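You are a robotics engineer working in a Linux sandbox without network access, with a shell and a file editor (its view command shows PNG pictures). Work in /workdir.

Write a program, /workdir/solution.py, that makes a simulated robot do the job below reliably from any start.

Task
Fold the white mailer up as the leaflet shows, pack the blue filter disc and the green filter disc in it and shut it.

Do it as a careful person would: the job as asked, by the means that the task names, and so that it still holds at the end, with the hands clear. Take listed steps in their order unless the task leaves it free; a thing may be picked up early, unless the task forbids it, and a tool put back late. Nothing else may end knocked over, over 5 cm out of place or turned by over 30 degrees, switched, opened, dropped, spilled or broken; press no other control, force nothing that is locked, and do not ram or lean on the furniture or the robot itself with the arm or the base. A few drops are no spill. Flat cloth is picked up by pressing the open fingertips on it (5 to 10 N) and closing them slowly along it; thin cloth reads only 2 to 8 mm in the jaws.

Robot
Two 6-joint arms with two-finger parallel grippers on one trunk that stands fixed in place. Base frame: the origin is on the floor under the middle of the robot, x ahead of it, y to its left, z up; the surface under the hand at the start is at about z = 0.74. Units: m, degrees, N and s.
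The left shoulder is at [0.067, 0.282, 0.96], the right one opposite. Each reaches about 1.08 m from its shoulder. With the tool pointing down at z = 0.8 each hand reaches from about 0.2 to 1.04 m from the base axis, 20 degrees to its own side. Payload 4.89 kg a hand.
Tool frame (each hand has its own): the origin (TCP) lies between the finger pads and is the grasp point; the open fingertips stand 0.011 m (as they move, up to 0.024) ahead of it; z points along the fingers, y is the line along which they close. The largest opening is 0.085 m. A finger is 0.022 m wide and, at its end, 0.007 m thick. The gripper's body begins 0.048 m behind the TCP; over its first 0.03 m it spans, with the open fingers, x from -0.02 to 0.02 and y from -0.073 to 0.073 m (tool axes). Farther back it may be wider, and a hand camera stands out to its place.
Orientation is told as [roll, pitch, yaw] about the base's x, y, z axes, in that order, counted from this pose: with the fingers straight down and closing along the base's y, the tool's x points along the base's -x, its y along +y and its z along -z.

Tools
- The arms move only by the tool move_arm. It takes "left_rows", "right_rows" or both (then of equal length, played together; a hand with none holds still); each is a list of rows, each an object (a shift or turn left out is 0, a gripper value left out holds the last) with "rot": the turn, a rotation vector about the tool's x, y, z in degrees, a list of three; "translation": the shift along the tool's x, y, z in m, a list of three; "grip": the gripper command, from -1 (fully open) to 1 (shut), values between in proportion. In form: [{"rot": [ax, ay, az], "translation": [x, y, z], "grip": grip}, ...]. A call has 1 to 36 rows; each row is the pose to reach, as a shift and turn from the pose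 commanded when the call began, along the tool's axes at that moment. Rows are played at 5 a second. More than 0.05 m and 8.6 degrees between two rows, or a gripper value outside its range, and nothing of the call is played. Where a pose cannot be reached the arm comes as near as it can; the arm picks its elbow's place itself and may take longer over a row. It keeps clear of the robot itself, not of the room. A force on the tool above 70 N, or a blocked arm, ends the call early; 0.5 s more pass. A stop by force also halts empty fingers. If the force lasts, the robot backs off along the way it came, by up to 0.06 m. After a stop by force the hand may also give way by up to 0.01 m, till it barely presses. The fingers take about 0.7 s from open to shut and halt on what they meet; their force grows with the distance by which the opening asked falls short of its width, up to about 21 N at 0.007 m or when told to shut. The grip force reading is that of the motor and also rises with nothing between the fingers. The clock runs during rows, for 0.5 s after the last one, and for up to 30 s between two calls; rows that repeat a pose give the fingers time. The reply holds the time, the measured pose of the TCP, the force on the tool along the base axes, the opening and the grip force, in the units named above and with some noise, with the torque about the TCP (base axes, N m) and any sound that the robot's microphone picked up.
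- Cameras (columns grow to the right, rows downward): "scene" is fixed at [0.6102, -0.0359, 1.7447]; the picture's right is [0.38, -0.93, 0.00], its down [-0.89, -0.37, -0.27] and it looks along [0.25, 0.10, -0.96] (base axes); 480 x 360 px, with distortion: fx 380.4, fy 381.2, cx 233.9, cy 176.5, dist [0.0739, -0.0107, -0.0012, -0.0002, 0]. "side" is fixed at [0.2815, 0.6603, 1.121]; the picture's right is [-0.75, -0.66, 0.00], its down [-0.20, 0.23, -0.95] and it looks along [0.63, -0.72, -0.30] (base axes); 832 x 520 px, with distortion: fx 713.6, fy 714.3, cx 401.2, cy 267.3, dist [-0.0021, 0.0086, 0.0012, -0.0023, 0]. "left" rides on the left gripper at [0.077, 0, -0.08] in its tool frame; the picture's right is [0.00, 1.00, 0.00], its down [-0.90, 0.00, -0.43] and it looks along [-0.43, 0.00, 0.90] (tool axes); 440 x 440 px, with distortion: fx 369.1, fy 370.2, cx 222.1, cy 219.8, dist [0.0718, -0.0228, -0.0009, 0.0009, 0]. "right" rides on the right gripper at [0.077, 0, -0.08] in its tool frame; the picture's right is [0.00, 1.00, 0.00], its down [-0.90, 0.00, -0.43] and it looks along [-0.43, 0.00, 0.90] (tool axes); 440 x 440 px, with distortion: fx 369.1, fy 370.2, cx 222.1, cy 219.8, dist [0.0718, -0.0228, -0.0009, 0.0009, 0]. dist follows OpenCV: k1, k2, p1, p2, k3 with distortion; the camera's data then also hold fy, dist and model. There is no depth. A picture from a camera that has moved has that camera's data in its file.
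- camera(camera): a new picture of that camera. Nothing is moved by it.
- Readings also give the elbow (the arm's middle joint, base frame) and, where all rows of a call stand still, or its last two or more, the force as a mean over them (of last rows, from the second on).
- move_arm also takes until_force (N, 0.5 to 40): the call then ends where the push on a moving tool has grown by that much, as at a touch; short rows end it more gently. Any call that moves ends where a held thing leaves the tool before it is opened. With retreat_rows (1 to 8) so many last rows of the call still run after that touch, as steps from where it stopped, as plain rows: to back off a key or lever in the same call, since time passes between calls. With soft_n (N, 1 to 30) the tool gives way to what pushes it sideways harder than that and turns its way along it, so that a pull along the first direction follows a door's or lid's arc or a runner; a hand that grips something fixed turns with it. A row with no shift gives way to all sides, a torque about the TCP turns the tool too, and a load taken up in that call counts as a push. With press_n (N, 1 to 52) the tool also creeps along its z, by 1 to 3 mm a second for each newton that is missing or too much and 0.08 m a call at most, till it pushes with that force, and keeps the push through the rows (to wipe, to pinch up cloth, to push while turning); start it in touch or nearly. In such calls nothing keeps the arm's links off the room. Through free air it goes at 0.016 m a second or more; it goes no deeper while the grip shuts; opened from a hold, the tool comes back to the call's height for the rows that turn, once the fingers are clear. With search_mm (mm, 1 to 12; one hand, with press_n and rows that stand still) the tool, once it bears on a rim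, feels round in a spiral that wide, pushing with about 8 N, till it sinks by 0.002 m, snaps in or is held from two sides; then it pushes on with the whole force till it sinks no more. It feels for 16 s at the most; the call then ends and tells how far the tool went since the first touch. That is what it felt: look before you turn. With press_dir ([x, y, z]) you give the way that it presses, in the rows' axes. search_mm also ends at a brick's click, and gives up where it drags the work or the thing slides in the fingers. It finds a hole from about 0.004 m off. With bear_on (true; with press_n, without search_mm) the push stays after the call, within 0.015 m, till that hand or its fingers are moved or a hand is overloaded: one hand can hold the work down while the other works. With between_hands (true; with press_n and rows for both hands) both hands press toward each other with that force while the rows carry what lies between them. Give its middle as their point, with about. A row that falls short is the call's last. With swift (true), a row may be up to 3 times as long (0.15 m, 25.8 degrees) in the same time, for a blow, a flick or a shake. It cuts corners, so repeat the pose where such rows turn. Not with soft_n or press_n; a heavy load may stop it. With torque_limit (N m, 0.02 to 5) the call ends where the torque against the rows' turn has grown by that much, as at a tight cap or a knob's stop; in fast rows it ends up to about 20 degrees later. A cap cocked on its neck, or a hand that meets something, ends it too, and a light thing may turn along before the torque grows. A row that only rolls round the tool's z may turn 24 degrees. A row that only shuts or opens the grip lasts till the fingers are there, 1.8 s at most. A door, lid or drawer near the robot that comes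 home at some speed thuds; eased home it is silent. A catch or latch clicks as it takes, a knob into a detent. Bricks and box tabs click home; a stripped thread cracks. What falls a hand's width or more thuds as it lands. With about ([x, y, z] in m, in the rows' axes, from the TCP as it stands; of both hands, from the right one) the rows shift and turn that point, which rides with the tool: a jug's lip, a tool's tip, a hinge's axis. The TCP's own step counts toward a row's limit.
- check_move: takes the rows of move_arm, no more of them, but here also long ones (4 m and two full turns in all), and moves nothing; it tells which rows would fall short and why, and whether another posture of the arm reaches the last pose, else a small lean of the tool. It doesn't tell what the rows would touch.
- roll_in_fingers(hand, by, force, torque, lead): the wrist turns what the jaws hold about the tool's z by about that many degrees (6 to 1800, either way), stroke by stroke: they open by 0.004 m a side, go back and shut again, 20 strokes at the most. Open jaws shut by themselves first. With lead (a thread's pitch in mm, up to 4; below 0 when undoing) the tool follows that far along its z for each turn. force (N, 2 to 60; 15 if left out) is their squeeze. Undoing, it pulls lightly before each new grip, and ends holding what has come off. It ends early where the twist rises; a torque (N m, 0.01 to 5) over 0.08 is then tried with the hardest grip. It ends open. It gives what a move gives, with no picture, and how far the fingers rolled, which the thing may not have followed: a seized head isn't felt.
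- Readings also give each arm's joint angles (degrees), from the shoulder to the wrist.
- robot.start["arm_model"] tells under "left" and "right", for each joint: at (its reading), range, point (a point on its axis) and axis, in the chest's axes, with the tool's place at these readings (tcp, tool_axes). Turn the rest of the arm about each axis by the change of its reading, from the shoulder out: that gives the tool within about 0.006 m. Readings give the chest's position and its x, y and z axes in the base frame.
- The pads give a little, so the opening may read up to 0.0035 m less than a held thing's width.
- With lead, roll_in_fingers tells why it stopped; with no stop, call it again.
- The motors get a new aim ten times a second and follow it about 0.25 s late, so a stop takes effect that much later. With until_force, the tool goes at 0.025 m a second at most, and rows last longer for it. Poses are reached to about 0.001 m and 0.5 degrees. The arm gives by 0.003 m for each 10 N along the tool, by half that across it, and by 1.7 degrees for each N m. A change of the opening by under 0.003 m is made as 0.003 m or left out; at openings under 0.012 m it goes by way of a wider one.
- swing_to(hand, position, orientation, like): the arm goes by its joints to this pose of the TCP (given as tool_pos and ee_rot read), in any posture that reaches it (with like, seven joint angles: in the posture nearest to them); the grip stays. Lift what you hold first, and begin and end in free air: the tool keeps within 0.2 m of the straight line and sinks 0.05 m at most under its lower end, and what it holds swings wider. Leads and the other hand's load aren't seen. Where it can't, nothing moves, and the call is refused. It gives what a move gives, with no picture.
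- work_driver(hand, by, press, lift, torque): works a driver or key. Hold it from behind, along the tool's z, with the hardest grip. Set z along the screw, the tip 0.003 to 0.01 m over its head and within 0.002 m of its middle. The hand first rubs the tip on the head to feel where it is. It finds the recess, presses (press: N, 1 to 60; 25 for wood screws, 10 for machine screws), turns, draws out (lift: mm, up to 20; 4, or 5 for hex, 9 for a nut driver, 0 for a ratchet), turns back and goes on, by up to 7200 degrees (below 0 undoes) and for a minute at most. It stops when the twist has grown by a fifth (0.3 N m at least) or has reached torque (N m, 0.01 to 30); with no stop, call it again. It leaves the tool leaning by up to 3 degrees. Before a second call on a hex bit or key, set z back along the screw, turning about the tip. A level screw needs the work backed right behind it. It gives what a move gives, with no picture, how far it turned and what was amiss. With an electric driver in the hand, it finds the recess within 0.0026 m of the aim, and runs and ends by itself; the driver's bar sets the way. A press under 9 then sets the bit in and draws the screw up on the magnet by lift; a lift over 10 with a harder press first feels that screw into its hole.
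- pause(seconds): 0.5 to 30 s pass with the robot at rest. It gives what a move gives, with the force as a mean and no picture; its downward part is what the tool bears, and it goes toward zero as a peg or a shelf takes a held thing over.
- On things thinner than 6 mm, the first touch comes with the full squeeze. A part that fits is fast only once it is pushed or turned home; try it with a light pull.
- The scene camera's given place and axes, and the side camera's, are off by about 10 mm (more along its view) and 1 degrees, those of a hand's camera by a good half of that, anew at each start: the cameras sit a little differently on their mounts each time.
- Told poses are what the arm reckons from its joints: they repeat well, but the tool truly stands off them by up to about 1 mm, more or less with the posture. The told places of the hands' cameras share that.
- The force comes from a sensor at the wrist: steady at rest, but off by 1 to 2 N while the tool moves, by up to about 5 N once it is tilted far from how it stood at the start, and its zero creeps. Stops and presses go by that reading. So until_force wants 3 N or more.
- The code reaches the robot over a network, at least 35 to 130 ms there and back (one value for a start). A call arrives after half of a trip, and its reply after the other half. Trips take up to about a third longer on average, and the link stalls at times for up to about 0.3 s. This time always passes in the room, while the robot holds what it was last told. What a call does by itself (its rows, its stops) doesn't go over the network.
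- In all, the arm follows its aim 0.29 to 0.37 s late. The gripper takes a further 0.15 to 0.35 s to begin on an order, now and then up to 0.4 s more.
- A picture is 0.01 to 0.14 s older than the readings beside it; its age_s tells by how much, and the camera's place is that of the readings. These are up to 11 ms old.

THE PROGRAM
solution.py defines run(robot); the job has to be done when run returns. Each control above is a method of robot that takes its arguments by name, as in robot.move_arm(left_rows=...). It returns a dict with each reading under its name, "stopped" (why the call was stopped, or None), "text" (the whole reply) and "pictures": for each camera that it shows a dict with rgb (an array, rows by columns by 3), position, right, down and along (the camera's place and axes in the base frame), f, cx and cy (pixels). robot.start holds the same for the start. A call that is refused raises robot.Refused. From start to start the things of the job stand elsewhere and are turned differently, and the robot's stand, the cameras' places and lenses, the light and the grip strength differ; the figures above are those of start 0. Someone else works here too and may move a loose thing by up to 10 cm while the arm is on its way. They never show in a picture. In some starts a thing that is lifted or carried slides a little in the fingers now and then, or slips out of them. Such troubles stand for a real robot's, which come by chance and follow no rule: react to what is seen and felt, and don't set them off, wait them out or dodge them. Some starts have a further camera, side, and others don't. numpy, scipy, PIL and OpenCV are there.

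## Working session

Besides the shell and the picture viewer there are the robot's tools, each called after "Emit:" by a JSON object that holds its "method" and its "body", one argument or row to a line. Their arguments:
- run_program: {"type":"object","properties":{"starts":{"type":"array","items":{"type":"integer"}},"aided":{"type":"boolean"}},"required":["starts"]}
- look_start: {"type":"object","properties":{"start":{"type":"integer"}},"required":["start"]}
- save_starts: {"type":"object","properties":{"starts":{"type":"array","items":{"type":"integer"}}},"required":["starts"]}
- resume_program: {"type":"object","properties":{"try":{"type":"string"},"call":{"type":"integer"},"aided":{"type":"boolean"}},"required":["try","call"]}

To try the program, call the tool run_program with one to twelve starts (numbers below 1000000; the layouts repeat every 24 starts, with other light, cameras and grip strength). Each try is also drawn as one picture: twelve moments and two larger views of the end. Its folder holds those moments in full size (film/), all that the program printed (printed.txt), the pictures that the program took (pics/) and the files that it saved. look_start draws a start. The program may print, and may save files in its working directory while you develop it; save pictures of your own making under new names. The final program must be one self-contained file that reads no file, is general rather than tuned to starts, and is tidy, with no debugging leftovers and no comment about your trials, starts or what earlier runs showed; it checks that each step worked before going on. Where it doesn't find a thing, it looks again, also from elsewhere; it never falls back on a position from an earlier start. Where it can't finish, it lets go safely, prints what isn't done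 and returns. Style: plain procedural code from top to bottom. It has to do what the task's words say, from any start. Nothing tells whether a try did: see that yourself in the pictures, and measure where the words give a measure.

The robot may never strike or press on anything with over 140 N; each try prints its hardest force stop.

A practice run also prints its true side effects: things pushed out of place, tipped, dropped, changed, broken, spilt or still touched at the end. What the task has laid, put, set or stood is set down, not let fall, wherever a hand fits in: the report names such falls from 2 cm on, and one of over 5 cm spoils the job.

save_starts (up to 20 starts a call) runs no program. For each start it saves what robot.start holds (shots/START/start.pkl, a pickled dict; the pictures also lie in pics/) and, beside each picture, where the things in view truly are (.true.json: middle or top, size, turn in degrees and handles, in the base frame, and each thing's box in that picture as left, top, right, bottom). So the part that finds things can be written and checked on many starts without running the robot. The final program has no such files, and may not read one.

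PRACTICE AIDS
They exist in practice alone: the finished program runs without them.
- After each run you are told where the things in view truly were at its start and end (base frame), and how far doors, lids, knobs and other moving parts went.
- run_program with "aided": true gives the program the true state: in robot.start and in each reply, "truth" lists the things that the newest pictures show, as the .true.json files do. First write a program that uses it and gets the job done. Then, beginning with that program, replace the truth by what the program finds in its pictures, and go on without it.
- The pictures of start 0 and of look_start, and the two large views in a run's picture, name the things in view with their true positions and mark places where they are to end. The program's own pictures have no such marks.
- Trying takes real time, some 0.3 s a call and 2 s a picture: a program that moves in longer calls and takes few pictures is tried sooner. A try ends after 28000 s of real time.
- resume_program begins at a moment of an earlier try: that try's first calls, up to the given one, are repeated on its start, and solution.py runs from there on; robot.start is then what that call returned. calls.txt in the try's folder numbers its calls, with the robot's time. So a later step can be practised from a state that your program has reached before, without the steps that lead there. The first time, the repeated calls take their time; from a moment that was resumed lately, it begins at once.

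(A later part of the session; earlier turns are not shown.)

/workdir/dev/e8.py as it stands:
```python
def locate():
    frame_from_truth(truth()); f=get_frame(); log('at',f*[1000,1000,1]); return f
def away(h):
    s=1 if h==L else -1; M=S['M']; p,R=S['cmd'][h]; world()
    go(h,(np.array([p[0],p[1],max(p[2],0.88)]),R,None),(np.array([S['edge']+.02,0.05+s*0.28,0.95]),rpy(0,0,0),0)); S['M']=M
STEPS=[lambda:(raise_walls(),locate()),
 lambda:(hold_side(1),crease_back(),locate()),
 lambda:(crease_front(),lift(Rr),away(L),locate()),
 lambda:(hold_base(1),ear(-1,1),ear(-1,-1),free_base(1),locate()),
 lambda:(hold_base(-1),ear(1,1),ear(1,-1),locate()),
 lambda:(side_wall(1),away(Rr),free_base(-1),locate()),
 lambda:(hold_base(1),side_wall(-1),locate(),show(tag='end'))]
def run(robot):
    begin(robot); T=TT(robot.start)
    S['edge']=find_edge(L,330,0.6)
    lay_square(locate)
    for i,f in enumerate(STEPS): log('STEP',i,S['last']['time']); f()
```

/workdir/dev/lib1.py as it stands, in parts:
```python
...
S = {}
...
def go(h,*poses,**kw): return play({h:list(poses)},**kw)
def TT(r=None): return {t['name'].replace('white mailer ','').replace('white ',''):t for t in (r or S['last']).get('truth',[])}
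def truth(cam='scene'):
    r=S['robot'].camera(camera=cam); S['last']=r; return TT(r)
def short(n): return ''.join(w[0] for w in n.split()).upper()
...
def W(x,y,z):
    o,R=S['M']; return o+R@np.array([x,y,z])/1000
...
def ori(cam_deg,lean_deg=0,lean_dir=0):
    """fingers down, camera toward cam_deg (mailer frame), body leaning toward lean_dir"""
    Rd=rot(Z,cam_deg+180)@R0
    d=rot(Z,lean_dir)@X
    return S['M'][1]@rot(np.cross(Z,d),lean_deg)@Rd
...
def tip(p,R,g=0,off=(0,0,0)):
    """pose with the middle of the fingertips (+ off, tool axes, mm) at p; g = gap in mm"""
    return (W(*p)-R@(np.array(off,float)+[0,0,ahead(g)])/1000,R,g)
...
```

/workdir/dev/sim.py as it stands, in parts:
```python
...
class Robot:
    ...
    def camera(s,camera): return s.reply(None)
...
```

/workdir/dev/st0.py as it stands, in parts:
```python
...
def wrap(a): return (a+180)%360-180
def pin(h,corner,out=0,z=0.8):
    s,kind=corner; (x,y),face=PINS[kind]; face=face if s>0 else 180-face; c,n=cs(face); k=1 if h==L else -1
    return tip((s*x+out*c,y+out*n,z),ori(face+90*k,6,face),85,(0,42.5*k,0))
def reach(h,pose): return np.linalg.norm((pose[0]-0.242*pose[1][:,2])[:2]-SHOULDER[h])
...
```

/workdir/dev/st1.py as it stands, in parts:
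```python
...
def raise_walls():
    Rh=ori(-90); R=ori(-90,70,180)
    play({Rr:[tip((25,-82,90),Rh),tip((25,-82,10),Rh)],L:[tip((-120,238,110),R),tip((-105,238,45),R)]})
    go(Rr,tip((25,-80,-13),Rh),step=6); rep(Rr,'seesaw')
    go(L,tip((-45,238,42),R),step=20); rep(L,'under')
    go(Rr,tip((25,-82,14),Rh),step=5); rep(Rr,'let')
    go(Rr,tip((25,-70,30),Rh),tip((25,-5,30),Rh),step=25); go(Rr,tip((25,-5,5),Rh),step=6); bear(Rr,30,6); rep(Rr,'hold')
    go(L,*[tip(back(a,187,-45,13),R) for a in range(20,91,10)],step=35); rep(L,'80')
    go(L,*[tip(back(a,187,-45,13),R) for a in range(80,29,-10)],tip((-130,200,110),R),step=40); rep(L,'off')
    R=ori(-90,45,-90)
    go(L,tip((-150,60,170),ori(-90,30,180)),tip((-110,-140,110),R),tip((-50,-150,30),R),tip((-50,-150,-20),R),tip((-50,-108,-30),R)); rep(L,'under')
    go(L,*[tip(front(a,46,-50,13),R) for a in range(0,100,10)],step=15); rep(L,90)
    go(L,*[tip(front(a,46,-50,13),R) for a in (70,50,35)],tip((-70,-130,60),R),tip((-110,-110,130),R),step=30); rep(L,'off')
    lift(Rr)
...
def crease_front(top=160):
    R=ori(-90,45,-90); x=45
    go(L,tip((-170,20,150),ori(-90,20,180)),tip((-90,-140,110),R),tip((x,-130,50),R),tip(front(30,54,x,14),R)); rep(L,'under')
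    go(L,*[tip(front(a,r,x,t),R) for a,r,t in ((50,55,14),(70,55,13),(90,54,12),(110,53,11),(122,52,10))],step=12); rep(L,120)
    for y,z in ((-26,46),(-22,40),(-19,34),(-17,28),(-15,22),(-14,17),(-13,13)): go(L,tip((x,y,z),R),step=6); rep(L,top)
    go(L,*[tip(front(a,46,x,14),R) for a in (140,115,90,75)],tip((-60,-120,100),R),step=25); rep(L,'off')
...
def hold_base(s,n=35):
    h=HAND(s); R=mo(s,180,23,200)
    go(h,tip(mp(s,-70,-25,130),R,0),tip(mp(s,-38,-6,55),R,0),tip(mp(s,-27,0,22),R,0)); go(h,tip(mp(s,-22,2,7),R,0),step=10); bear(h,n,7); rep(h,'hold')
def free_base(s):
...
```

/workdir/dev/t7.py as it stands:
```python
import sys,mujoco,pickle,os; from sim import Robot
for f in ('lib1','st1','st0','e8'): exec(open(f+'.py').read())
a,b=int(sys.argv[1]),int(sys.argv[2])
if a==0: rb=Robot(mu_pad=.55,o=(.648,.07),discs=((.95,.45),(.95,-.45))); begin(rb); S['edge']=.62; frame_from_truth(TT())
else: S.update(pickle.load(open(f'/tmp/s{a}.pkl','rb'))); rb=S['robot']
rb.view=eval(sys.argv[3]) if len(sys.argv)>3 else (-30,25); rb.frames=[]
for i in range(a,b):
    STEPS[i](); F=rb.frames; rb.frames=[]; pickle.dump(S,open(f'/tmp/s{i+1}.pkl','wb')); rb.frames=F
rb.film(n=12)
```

View /workdir/pics/a.png

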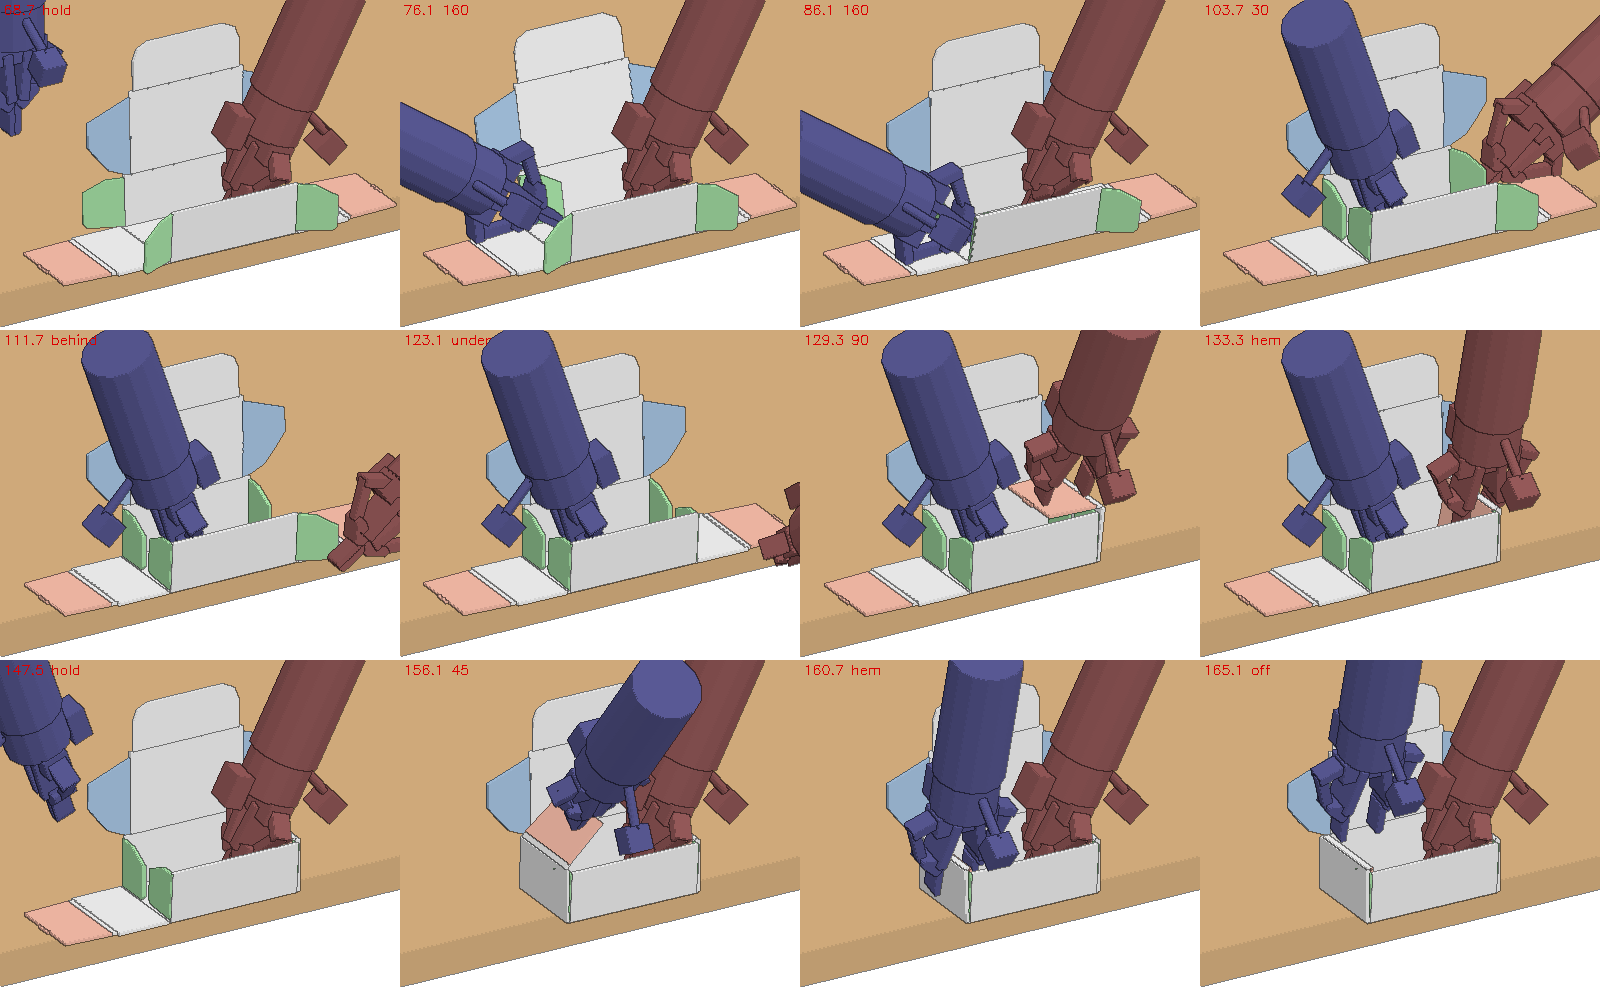

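```bash
cd /workdir/dev; sed -i 's/R=mo(s,180,23,200)/R=mo(s,180,23,195)/g; s/tip(mp(s,-70,-25,130),R,0)/tip(mp(s,-70,-16,130),R,0)/g; s/tip(mp(s,-38,-6,55),R,0)/tip(mp(s,-38,-3,55),R,0)/g' st1.py; sed -i 's/for y,z in ((-26,46),(-22,40),(-19,34),(-17,28),(-15,22),(-14,17),(-13,13))/for y,z in ((-26,46),(-22,40),(-19,34),(-17,28),(-15,22),(-14,17),(-13,14))/' st1.py; cat lib1.py st1.py st0.py e8.py > ../solution.py
```

```text
(no output)
```

Emit:
{"method": "run_program", "body": {
  "starts": [4,22],
  "aided": true
}}

```text
start 4: the program crashed; ended at 18 s after 10 calls; force stops 0; side effects: none; picture: runs/020_start4/film.png
truly, at the start (base frame, m): white mailer middle [0.731, 0.006, 0.741], turned -87.0 degrees; blue filter disc middle [0.762, 0.321, 0.749], turned 98.0 degrees; white mailer inside top [0.735, 0.006, 0.743], turned -87.0 degrees; green filter disc middle [0.957, -0.314, 0.749], turned -62.0 degrees; white mailer left inner wall middle [0.722, 0.19, 0.741], turned to -0.0 degrees (shut 90.0, open 0.0); white mailer left wall top middle [0.724, 0.156, 0.741], turned to -0.0 degrees (shut 90.0, open 0.0); white mailer left front ear middle [0.645, 0.105, 0.741], turned to -0.0 degrees (shut 90.0, open 0.0); white mailer left outer wall middle [0.726, 0.121, 0.741], turned to -0.0 degrees (shut 90.0, open 0.0); white mailer left back ear middle [0.808, 0.113, 0.741], turned to 0.0 degrees (shut 90.0, open 0.0); white mailer right inner wall middle [0.74, -0.177, 0.741], turned to -0.0 degrees (shut 90.0, open 0.0); white mailer right wall top middle [0.739, -0.143, 0.741], turned to -0.0 degrees (shut 90.0, open 0.0); white mailer front wall middle [0.649, 0.002, 0.741], turned to 0.0 degrees (shut 90.0, open 0.0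); white mailer right front ear middle [0.655, -0.1, 0.741], turned to -0.0 degrees (shut 90.0, open 0.0); white mailer right outer wall middle [0.737, -0.109, 0.741], turned to -0.0 degrees (shut 90.0, open 0.0); white mailer left lid wing middle [0.891, 0.109, 0.741], turned to 0.0 degrees (shut 90.0, open 0.0); white mailer back wall middle [0.814, 0.01, 0.741], turned to -0.0 degrees (shut 90.0, open 0.0)
truly, at the end (base frame, m): white mailer middle [0.65, 0.07, 0.742], turned -90.0 degrees; blue filter disc middle [0.762, 0.321, 0.749], turned 98.0 degrees; white mailer inside top [0.654, 0.07, 0.743], turned -90.0 degrees; green filter disc middle [0.957, -0.314, 0.749], turned -62.0 degrees; white mailer left outer wall middle [0.65, 0.185, 0.742], turned to -0.0 degrees (shut 90.0, open 0.0); white mailer right outer wall middle [0.65, -0.045, 0.742], turned to 0.1 degrees (shut 90.0, open 0.0); white mailer right front ear middle [0.568, -0.032, 0.742], turned to 0.8 degrees (shut 90.0, open 0.0); white mailer left back ear middle [0.731, 0.173, 0.742], turned to 0.3 degrees (shut 90.0, open 0.0); white mailer left wall top middle [0.65, 0.22, 0.742], turned to 0.0 degrees (shut 90.0, open 0.0); white mailer right wall top middle [0.65, -0.08, 0.742], turned to 0.0 degrees (shut 90.0, open 0.0); white mailer left inner wall middle [0.65, 0.254, 0.742], turned to 0.0 degrees (shut 90.0, open 0.0); white mailer right inner wall middle [0.65, -0.114, 0.742], turned to 0.0 degrees (shut 90.0, open 0.0); white mailer front wall middle [0.567, 0.07, 0.741], turned to -0.0 degrees (shut 90.0, open 0.0); white mailer left front ear middle [0.568, 0.173, 0.742], turned to 0.0 degrees (shut 90.0, open 0.0); white mailer back wall middle [0.733, 0.07, 0.742], turned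 to -0.0 degrees (shut 90.0, open 0.0); white mailer right back ear middle [0.731, -0.032, 0.742], turned to 0.1 degrees (shut 90.0, open 0.0)
truly, parts that move: white mailer left inner wall turns from 90 (shut) to 0 (open) degrees: -0 at the start, -0 to -0 on the way, 0 at the end; white mailer left wall top turns from 90 (shut) to 0 (open) degrees: -0 at the start, -0 to -0 on the way, 0 at the end; white mailer left front ear turns from 90 (shut) to 0 (open) degrees: -0 at the start, -0 to -0 on the way, 0 at the end; white mailer left outer wall turns from 90 (shut) to 0 (open) degrees: -0 at the start, -0 to -0 on the way, -0 at the end; white mailer left back ear turns from 90 (shut) to 0 (open) degrees: 0 at the start, 0 to 0.3 on the way, 0.3 at the end; white mailer right inner wall turns from 90 (shut) to 0 (open) degrees: -0 at the start, -0 to -0 on the way, 0 at the end; white mailer right wall top turns from 90 (shut) to 0 (open) degrees: -0 at the start, -0 to -0 on the way, 0 at the end; white mailer front wall turns from 90 (shut) to 0 (open) degrees: 0 at the start, 0 to 0 on the way, -0 at the end
Traceback (most recent call last):
  File "solution.py", line 280, in run
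    for i,f in enumerate(STEPS): log('STEP',i,S['last']['time']); f()
                                              ~~~~~~~~~^^^^^^^^
KeyError: 'time'

start 22: the program crashed; ended at 88 s after 48 calls; force stops 0; side effects: none; picture: runs/020_start22/film.png
truly, at the start (base frame, m): white mailer middle [0.713, -0.091, 0.741], turned -78.0 degrees; blue filter disc middle [0.957, 0.142, 0.749], turned 9.0 degrees; white mailer inside top [0.717, -0.091, 0.743], turned -78.0 degrees; green filter disc middle [0.881, -0.267, 0.749], turned 177.0 degrees; white mailer right inner wall middle [0.75, -0.271, 0.741], turned to -0.0 degrees (shut 90.0, open 0.0); white mailer right front ear middle [0.654, -0.208, 0.741], turned to -0.0 degrees (shut 90.0, open 0.0); white mailer right wall top middle [0.743, -0.238, 0.741], turned to -0.0 degrees (shut 90.0, open 0.0); white mailer right outer wall middle [0.736, -0.204, 0.741], turned to -0.0 degrees (shut 90.0, open 0.0); white mailer right back ear middle [0.814, -0.175, 0.741], turned to 0.0 degrees (shut 90.0, open 0.0); white mailer front wall middle [0.632, -0.108, 0.741], turned to 0.0 degrees (shut 90.0, open 0.0); white mailer left inner wall middle [0.675, 0.088, 0.741], turned to -0.0 degrees (shut 90.0, open 0.0); white mailer back wall middle [0.794, -0.074, 0.741], turned to -0.0 degrees (shut 90.0, open 0.0); white mailer right lid wing middle [0.893, -0.151, 0.741], turned to 0.0 degrees (shut 90.0, open 0.0); white mailer left wall top middle [0.682, 0.055, 0.741], turned to -0.0 degrees (shut 90.0, open 0.0); white mailer left outer wall middle [0.689, 0.021, 0.741], turned to -0.0 degrees (shut 90.0, open 0.0); white mailer left front ear middle [0.612, -0.008, 0.741], turned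 to -0.0 degrees (shut 90.0, open 0.0)
truly, at the end (base frame, m): white mailer middle [0.609, 0.04, 0.742], turned -88.0 degrees; blue filter disc middle [0.957, 0.142, 0.749], turned 9.0 degrees; white mailer inside top [0.613, 0.04, 0.743], turned -88.0 degrees; green filter disc middle [0.881, -0.267, 0.749], turned 177.0 degrees; white mailer front wall middle [0.533, 0.038, 0.76], turned to 35.9 degrees (shut 90.0, open 0.0); white mailer back wall middle [0.692, 0.042, 0.741], turned to -0.0 degrees (shut 90.0, open 0.0); white mailer left front ear middle [0.531, 0.14, 0.76], turned to 1.4 degrees (shut 90.0, open 0.0); white mailer left outer wall middle [0.606, 0.155, 0.742], turned to 0.0 degrees (shut 90.0, open 0.0); white mailer right front ear middle [0.536, -0.065, 0.759], turned to -1.5 degrees (shut 90.0, open 0.0); white mailer right outer wall middle [0.613, -0.075, 0.742], turned to 0.0 degrees (shut 90.0, open 0.0); white mailer left back ear middle [0.688, 0.144, 0.742], turned to 0.2 degrees (shut 90.0, open 0.0); white mailer right back ear middle [0.694, -0.061, 0.742], turned to 0.1 degrees (shut 90.0, open 0.0); white mailer left wall top middle [0.605, 0.189, 0.742], turned to -0.0 degrees (shut 90.0, open 0.0); white mailer right wall top middle [0.614, -0.11, 0.742], turned to 0.0 degrees (shut 90.0, open 0.0); white mailer left inner wall middle [0.604, 0.223, 0.742], turned to 0.0 degrees (shut 90.0, open 0.0); white mailer lid middle [0.774, 0.044, 0.742], turned to 0.2 degrees (shut 90.0, open 0.0)
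truly, parts that move: white mailer right inner wall turns from 90 (shut) to 0 (open) degrees: -0 at the start, -0 to -0 on the way, -0 at the end; white mailer right front ear turns from 90 (shut) to 0 (open) degrees: -0 at the start, -2.2 to 0.1 on the way, -1.5 at the end; white mailer right wall top turns from 90 (shut) to 0 (open) degrees: -0 at the start, -0 to -0 on the way, 0 at the end; white mailer right outer wall turns from 90 (shut) to 0 (open) degrees: -0 at the start, -0.3 to -0 on the way, 0 at the end; white mailer right back ear turns from 90 (shut) to 0 (open) degrees: 0 at the start, 0 to 0.1 on the way, 0.1 at the end; white mailer front wall turns from 90 (shut) to 0 (open) degrees: 0 at the start, -2.6 to 76.5 on the way, 35.9 at the end; white mailer left inner wall turns from 90 (shut) to 0 (open) degrees: -0 at the start, -0 to -0 on the way, 0 at the end; white mailer back wall turns from 90 (shut) to 0 (open) degrees: -0 at the start, -0.8 to -0 on the way, -0 at the end
Traceback (most recent call last):
  File "solution.py", line 280, in run
    for i,f in enumerate(STEPS): log('STEP',i,S['last']['time']); f()
                                              ~~~~~~~~~^^^^^^^^
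KeyError: 'time'
```

```bash
cd /workdir; cut -c1-230 runs/020_start22/log.txt | head -50; cat runs/020_start22/calls.txt | head -30 | cut -c1-150
```

```text
edge left [570.4 329.8 -12.3] [-1.   0.   0.1] 4.2
  push 570.4 [-11.1   2.2   0.2]
at [712.8 -91.4 -78.2]
stroke [(-1, 'back'), (1, 'front')] [712.8 -91.4 -78.2] [598.4  70.  -90. ] 0.042
caged t=19 [-103.7   30.5    5. ] [-0.   0.3  0.5] | [59.  27.6  2. ] -84.0 0 FW=-3
    [-0.   0.3  0.5] [-0.8  0.4  1.7]
at [625.   10.6 -83.9]
stroke [(-1, 'back'), (1, 'front')] [625.   10.6 -83.9] [598.4  70.  -90. ] 0.042
caged t=27 [-105.1   31.3    5.9] [-0.3  0.4  1.6] | [36.  16.6  2. ] -87.0 0 FW=-2
    [-0.3  0.4  1.6] [ 0.3  0.2 -0.2]
at [615.1  34.  -86.6]
stroke [(-1, 'back'), (1, 'front')] [615.1  34.  -86.6] [598.4  70.  -90. ] 0.042
caged t=34 [-103.9   30.8    5.7] [-0.4  0.3  1.4] | [33.  13.6  1. ] -87.0 0 FW=-2 RFE=-2
    [-0.4  0.3  1.4] [0.5 0.1 0.5]
at [611.8  36.8 -87.2]
stroke [(-1, 'back'), (1, 'front')] [611.8  36.8 -87.2] [598.4  70.  -90. ] 0.042
caged t=42 [-104.2   30.4    5.2] [0.4 0.6 0.1] | [32.  11.6  2. ] -88.0 0 FW=-2 RFE=-2
    [0.4 0.6 0.1] [ 0.3 -0.3  0.6]
at [610.3  38.  -87.6]
stroke [(-1, 'back'), (1, 'front')] [610.3  38.  -87.6] [598.4  70.  -90. ] 0.042
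caged t=49 [-104.3   30.9    5.8] [-0.1  0.3  0.5] | [30.  10.6  2. ] -88.0 0 FW=-2 RFE=-2
    [-0.1  0.3  0.5] [ 0.1 -0.2  0.3]
at [608.7  39.7 -88.4]
stroke [(-1, 'back'), (1, 'front')] [608.7  39.7 -88.4] [598.4  70.  -90. ] 0.042
caged t=56 [-104.2   31.1    5.7] [0.  0.1 0.3] | [30.  10.6  2. ] -88.0 0 FW=-2 RFE=-2
    [0.  0.1 0.3] [-0.  -0.1 -0.4]
STEP 0 57.7
seesaw t=63 [ 25.2 -79.2 -12.5] [0.2 0.2 1.3] | [31.   7.6 14. ] -88.0 19 FW=-2
under t=64 [-45.4 238.3  41. ] [ 1.4 -0.7 -0.1] | [31.   7.6 14. ] -88.0 19 FW=-2
let t=66 [ 25.3 -82.7  12.9] [ 0.2 -0.  -0.3] | [31.   9.6  2. ] -88.0 0 FW=-2
hold t=71 [24.9 -4.8  1.4] [ 5.9 -8.4 31.4] | [31.   9.6  1. ] -88.0 0 FW=-2
80 t=74 [-45.5  64.8 189.5] [ 2.3 -0.   0.3] | [31.  10.6  1. ] -88.0 0 FW=-2
off t=77 [-130.3  201.2  110.6] [ 2.2 -0.6  0.3] | [30.  10.6  1. ] -88.0 0 FW=-2
   NOTE ["left hand out of reach, approached as far as the arm can: row 17 (row 17: the arm would meet the robot's body; short by 0.006 m and 0.0 degrees)"]
   SHORT left [-43.    0.2  16.1] 0.2
under t=81 [ -50.1 -151.   -14. ] [-0.7  1.4  0.5] | [30.  10.6  1. ] -88.0 0 FW=-2
90 t=84 [-50.1 -64.6  48.5] [-0.5 -1.7 -2.4] | [30.  10.6  1. ] -88.0 0 FW=76 LFE=2
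off t=87 [-110.  -110.5  129.1] [-0.4  1.  -0.6] | [30.  10.6  1. ] -88.0 0 FW=36
at [609.4  39.6 -88.3]
1 2.9 s move_arm
2 4.2 s move_arm
3 5.4 s move_arm
4 7.1 s move_arm
5 7.2 s camera
6 10.0 s move_arm
7 11.7 s move_arm
8 18.9 s move_arm
9 20.4 s move_arm
10 20.5 s camera
11 21.6 s move_arm
12 23.4 s move_arm
13 27.1 s move_arm
14 28.6 s move_arm
15 28.7 s camera
16 29.9 s move_arm
17 31.6 s move_arm
18 34.4 s move_arm
19 35.9 s move_arm
20 36.0 s camera
21 37.1 s move_arm
22 38.8 s move_arm
23 41.6 s move_arm
24 43.1 s move_arm
25 43.2 s camera
26 44.5 s move_arm
27 46.2 s move_arm
28 48.9 s move_arm
29 50.5 s move_arm
30 50.5 s camera
```

View /workdir/runs/020_start22/film.png

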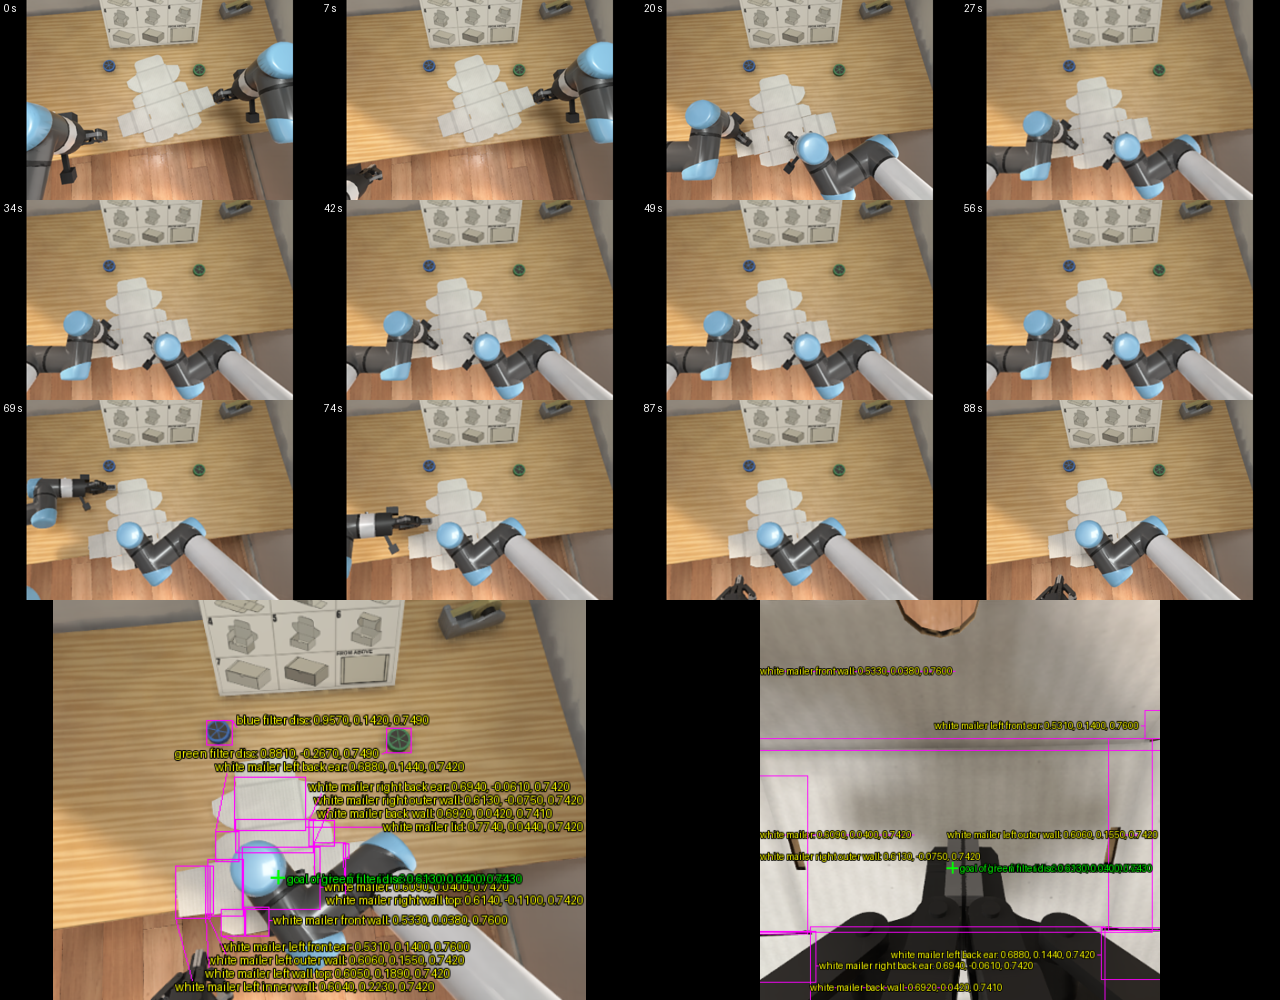

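```bash
cd /workdir/dev; python3 - <<'E'
s=open('lib1.py').read()
s=s.replace("r=S['robot'].camera(camera=cam); S['last']=r; return TT(r)","r=S['robot'].camera(camera=cam); S['last']={**S['last'],**r}; return TT(r)")
open('lib1.py','w').write(s)
s=open('st0.py').read()
s=s.replace("def pin(h,corner,out=0,z=0.8):","def pin(h,corner,out=0,z=None):")
s=s.replace("    return tip((s*x+out*c,y+out*n,z),","    if z is None: z=-0.3-np.clip((S['edge']-W(s*x+out*c,y+out*n,0)[0])*1000-16,0,5)\n    return tip((s*x+out*c,y+out*n,z),")
open('st0.py','w').write(s)
s=open('st1.py').read()
s=s.replace("""    R=ori(-90,45,-90)
    go(L,tip((-150,60,170),ori(-90,30,180)),tip((-110,-140,110),R),tip((-50,-150,30),R),tip((-50,-150,-20),R),tip((-50,-108,-30),R))""","""    R=ori(-110,42,-110)
    go(L,tip((-150,60,170),ori(-90,30,180)),tip((-110,-120,110),R),tip((-50,-138,30),R),tip((-50,-138,-15),R),tip((-50,-108,-28),R))""")
open('st1.py','w').write(s)
E
python3 t7.py 0 1 2>&1 | cut -c1-200;  cat lib1.py st1.py st0.py e8.py > ../solution.py
```

```text
seesaw t=4 [ 25.  -80.  -12.7] [-0.  -0.1  0.8] | [ 0.  -2.5 11.2] -90.0 21 BW=-2
under t=5 [-45. 238.  42.] [ 0.  0. -0.] | [ 0.  -2.5 11.1] -90.0 20 BW=-2 FW=-2
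let t=7 [ 25.  -82.   13.7] [ 0. -0.  0.] | [ 0.  -1.1  7.3] -90.0 12 
hold t=11 [25.1 -4.7  3. ] [ 0.4  1.7 29.8] | [ 0.1 -1.   1.6] -90.3 0 BW=12 L=9 TF=2
80 t=13 [-45.   64.7 188.6] [0.1 0.9 0.4] | [ 0.1 -1.   1.6] -90.3 0 BW=81 L=12 TF=2
off t=15 [-130.   199.8  109.9] [-0. -0.  0.] | [ 0.1 -1.1  1.6] -90.3 0 BW=34
under t=19 [ -50. -108.  -28.] [ 0.  0. -0.] | [ 0.1 -1.1  1.6] -90.3 0 BW=35
90 t=22 [-49.9 -65.2  47.4] [ 0.4 -2.9 -1.2] | [ 0.3 -0.1  1.6] -91.1 0 BW=35 FW=86
      hits {'front_wall/leftfola': 3.0}
off t=24 [-110.  -109.5  130. ] [-0.  0.  0.] | [ 0.3 -0.1  1.6] -91.1 0 BW=35 FW=41
at [647.9  69.7 -91.1]
```

Emit:
{"method": "run_program", "body": {
  "starts": [4,22],
  "aided": true
}}

```text
start 4: the program ran to its end; ended at 231 s after 121 calls; force stops 1, the hardest at 70 N; side effects: return box is still touched; picture: runs/021_start4/film.png
truly, at the start (base frame, m): white mailer middle [0.731, 0.006, 0.741], turned -87.0 degrees; blue filter disc middle [0.762, 0.321, 0.749], turned 98.0 degrees; white mailer inside top [0.735, 0.006, 0.743], turned -87.0 degrees; green filter disc middle [0.957, -0.314, 0.749], turned -62.0 degrees; white mailer left inner wall middle [0.722, 0.19, 0.741], turned to -0.0 degrees (shut 90.0, open 0.0); white mailer left wall top middle [0.724, 0.156, 0.741], turned to -0.0 degrees (shut 90.0, open 0.0); white mailer left front ear middle [0.645, 0.105, 0.741], turned to -0.0 degrees (shut 90.0, open 0.0); white mailer left outer wall middle [0.726, 0.121, 0.741], turned to -0.0 degrees (shut 90.0, open 0.0); white mailer left back ear middle [0.808, 0.113, 0.741], turned to 0.0 degrees (shut 90.0, open 0.0); white mailer right inner wall middle [0.74, -0.177, 0.741], turned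 to -0.0 degrees (shut 90.0, open 0.0); white mailer right wall top middle [0.739, -0.143, 0.741], turned to -0.0 degrees (shut 90.0, open 0.0); white mailer front wall middle [0.649, 0.002, 0.741], turned to 0.0 degrees (shut 90.0, open 0.0); white mailer right front ear middle [0.655, -0.1, 0.741], turned to -0.0 degrees (shut 90.0, open 0.0); white mailer right outer wall middle [0.737, -0.109, 0.741], turned to -0.0 degrees (shut 90.0, open 0.0); white mailer left lid wing middle [0.891, 0.109, 0.741], turned to 0.0 degrees (shut 90.0, open 0.0); white mailer back wall middle [0.814, 0.01, 0.741], turned to -0.0 degrees (shut 90.0, open 0.0)
truly, at the end (base frame, m): white mailer middle [0.673, 0.069, 0.741], turned -102.0 degrees; blue filter disc middle [0.762, 0.321, 0.749], turned 98.0 degrees; white mailer inside top [0.676, 0.068, 0.743], turned -102.0 degrees; green filter disc middle [0.957, -0.314, 0.749], turned -62.0 degrees; white mailer right front ear middle [0.621, 0.0, 0.775], turned to 93.1 degrees (shut 90.0, open 0.0); white mailer front wall middle [0.616, 0.081, 0.772], turned to 78.6 degrees (shut 90.0, open 0.0); white mailer right back ear middle [0.688, -0.016, 0.774], turned to 89.8 degrees (shut 90.0, open 0.0); white mailer back wall middle [0.727, 0.057, 0.773], turned to 81.8 degrees (shut 90.0, open 0.0); white mailer right outer wall middle [0.65, -0.034, 0.764], turned to 44.7 degrees (shut 90.0, open 0.0); white mailer left inner wall middle [0.693, 0.163, 0.81], turned to 64.9 degrees (shut 90.0, open 0.0); white mailer right inner wall middle [0.65, -0.036, 0.814], turned to 59.7 degrees (shut 90.0, open 0.0); white mailer left front ear middle [0.655, 0.156, 0.775], turned to 87.4 degrees (shut 90.0, open 0.0); white mailer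 right wall top middle [0.645, -0.057, 0.789], turned to 31.8 degrees (shut 90.0, open 0.0); white mailer left wall top middle [0.699, 0.19, 0.793], turned to 40.2 degrees (shut 90.0, open 0.0); white mailer left outer wall middle [0.694, 0.17, 0.766], turned to 50.2 degrees (shut 90.0, open 0.0); white mailer lid middle [0.738, 0.055, 0.853], turned to 0.3 degrees (shut 90.0, open 0.0)
truly, parts that move: white mailer left inner wall turns from 90 (shut) to 0 (open) degrees: -0 at the start, -0 to 118.6 on the way, 64.9 at the end; white mailer left wall top turns from 90 (shut) to 0 (open) degrees: -0 at the start, -0 to 81 on the way, 40.2 at the end; white mailer left front ear turns from 90 (shut) to 0 (open) degrees: -0 at the start, -49 to 170.9 on the way, 87.4 at the end; white mailer left outer wall turns from 90 (shut) to 0 (open) degrees: -0 at the start, -0 to 92.8 on the way, 50.2 at the end; white mailer left back ear turns from 90 (shut) to 0 (open) degrees: 0 at the start, -61.8 to 165.8 on the way, 89.4 at the end; white mailer right inner wall turns from 90 (shut) to 0 (open) degrees: -0 at the start, -0 to 112.8 on the way, 59.7 at the end; white mailer right wall top turns from 90 (shut) to 0 (open) degrees: -0 at the start, -1.1 to 78.1 on the way, 31.8 at the end; white mailer front wall turns from 90 (shut) to 0 (open) degrees: 0 at the start, -0.9 to 159.6 on the way, 78.6 at the end

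start 22: the program ran to its end; ended at 241 s after 126 calls; force stops 1, the hardest at 70 N; side effects: return box is still touched; picture: runs/021_start22/film.png
truly, at the start (base frame, m): white mailer middle [0.713, -0.091, 0.741], turned -78.0 degrees; blue filter disc middle [0.957, 0.142, 0.749], turned 9.0 degrees; white mailer inside top [0.717, -0.091, 0.743], turned -78.0 degrees; green filter disc middle [0.881, -0.267, 0.749], turned 177.0 degrees; white mailer right inner wall middle [0.75, -0.271, 0.741], turned to -0.0 degrees (shut 90.0, open 0.0); white mailer right front ear middle [0.654, -0.208, 0.741], turned to -0.0 degrees (shut 90.0, open 0.0); white mailer right wall top middle [0.743, -0.238, 0.741], turned to -0.0 degrees (shut 90.0, open 0.0); white mailer right outer wall middle [0.736, -0.204, 0.741], turned to -0.0 degrees (shut 90.0, open 0.0); white mailer right back ear middle [0.814, -0.175, 0.741], turned to 0.0 degrees (shut 90.0, open 0.0); white mailer front wall middle [0.632, -0.108, 0.741], turned to 0.0 degrees (shut 90.0, open 0.0); white mailer left inner wall middle [0.675, 0.088, 0.741], turned to -0.0 degrees (shut 90.0, open 0.0); white mailer back wall middle [0.794, -0.074, 0.741], turned to -0.0 degrees (shut 90.0, open 0.0); white mailer right lid wing middle [0.893, -0.151, 0.741], turned to 0.0 degrees (shut 90.0, open 0.0); white mailer left wall top middle [0.682, 0.055, 0.741], turned to -0.0 degrees (shut 90.0, open 0.0); white mailer left outer wall middle [0.689, 0.021, 0.741], turned to -0.0 degrees (shut 90.0, open 0.0); white mailer left front ear middle [0.612, -0.008, 0.741], turned to -0.0 degrees (shut 90.0, open 0.0)
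truly, at the end (base frame, m): white mailer middle [0.632, 0.069, 0.741], turned -107.0 degrees; blue filter disc middle [0.957, 0.142, 0.749], turned 9.0 degrees; white mailer inside top [0.636, 0.068, 0.743], turned -107.0 degrees; green filter disc middle [0.881, -0.267, 0.749], turned 177.0 degrees; white mailer right front ear middle [0.572, 0.004, 0.777], turned to 90.7 degrees (shut 90.0, open 0.0); white mailer front wall middle [0.574, 0.087, 0.771], turned to 73.2 degrees (shut 90.0, open 0.0); white mailer right back ear middle [0.641, -0.017, 0.775], turned to 91.4 degrees (shut 90.0, open 0.0); white mailer right outer wall middle [0.601, -0.033, 0.763], turned to 43.2 degrees (shut 90.0, open 0.0); white mailer back wall middle [0.686, 0.052, 0.773], turned to 80.9 degrees (shut 90.0, open 0.0); white mailer right inner wall middle [0.6, -0.035, 0.812], turned to 62.7 degrees (shut 90.0, open 0.0); white mailer left front ear middle [0.619, 0.159, 0.777], turned to 84.5 degrees (shut 90.0, open 0.0); white mailer left inner wall middle [0.661, 0.162, 0.812], turned to 64.3 degrees (shut 90.0, open 0.0); white mailer right wall top middle [0.594, -0.056, 0.788], turned to 31.4 degrees (shut 90.0, open 0.0); white mailer left wall top middle [0.668, 0.188, 0.793], turned to 36.3 degrees (shut 90.0, open 0.0); white mailer left back ear middle [0.688, 0.136, 0.775], turned to 89.6 degrees (shut 90.0, open 0.0); white mailer lid middle [0.698, 0.049, 0.853], turned to 0.2 degrees (shut 90.0, open 0.0)
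truly, parts that move: white mailer right inner wall turns from 90 (shut) to 0 (open) degrees: -0 at the start, -0 to 119.2 on the way, 62.7 at the end; white mailer right front ear turns from 90 (shut) to 0 (open) degrees: -0 at the start, -40.5 to 167.3 on the way, 90.7 at the end; white mailer right wall top turns from 90 (shut) to 0 (open) degrees: -0 at the start, -1.1 to 75.8 on the way, 31.4 at the end; white mailer right outer wall turns from 90 (shut) to 0 (open) degrees: -0 at the start, -0.9 to 93.7 on the way, 43.2 at the end; white mailer right back ear turns from 90 (shut) to 0 (open) degrees: 0 at the start, -63.9 to 168 on the way, 91.4 at the end; white mailer front wall turns from 90 (shut) to 0 (open) degrees: 0 at the start, -5 to 156.3 on the way, 73.2 at the end; white mailer left inner wall turns from 90 (shut) to 0 (open) degrees: -0 at the start, -0 to 112.2 on the way, 64.3 at the end; white mailer back wall turns from 90 (shut) to 0 (open) degrees: -0 at the start, -1 to 163 on the way, 80.9 at the end
```

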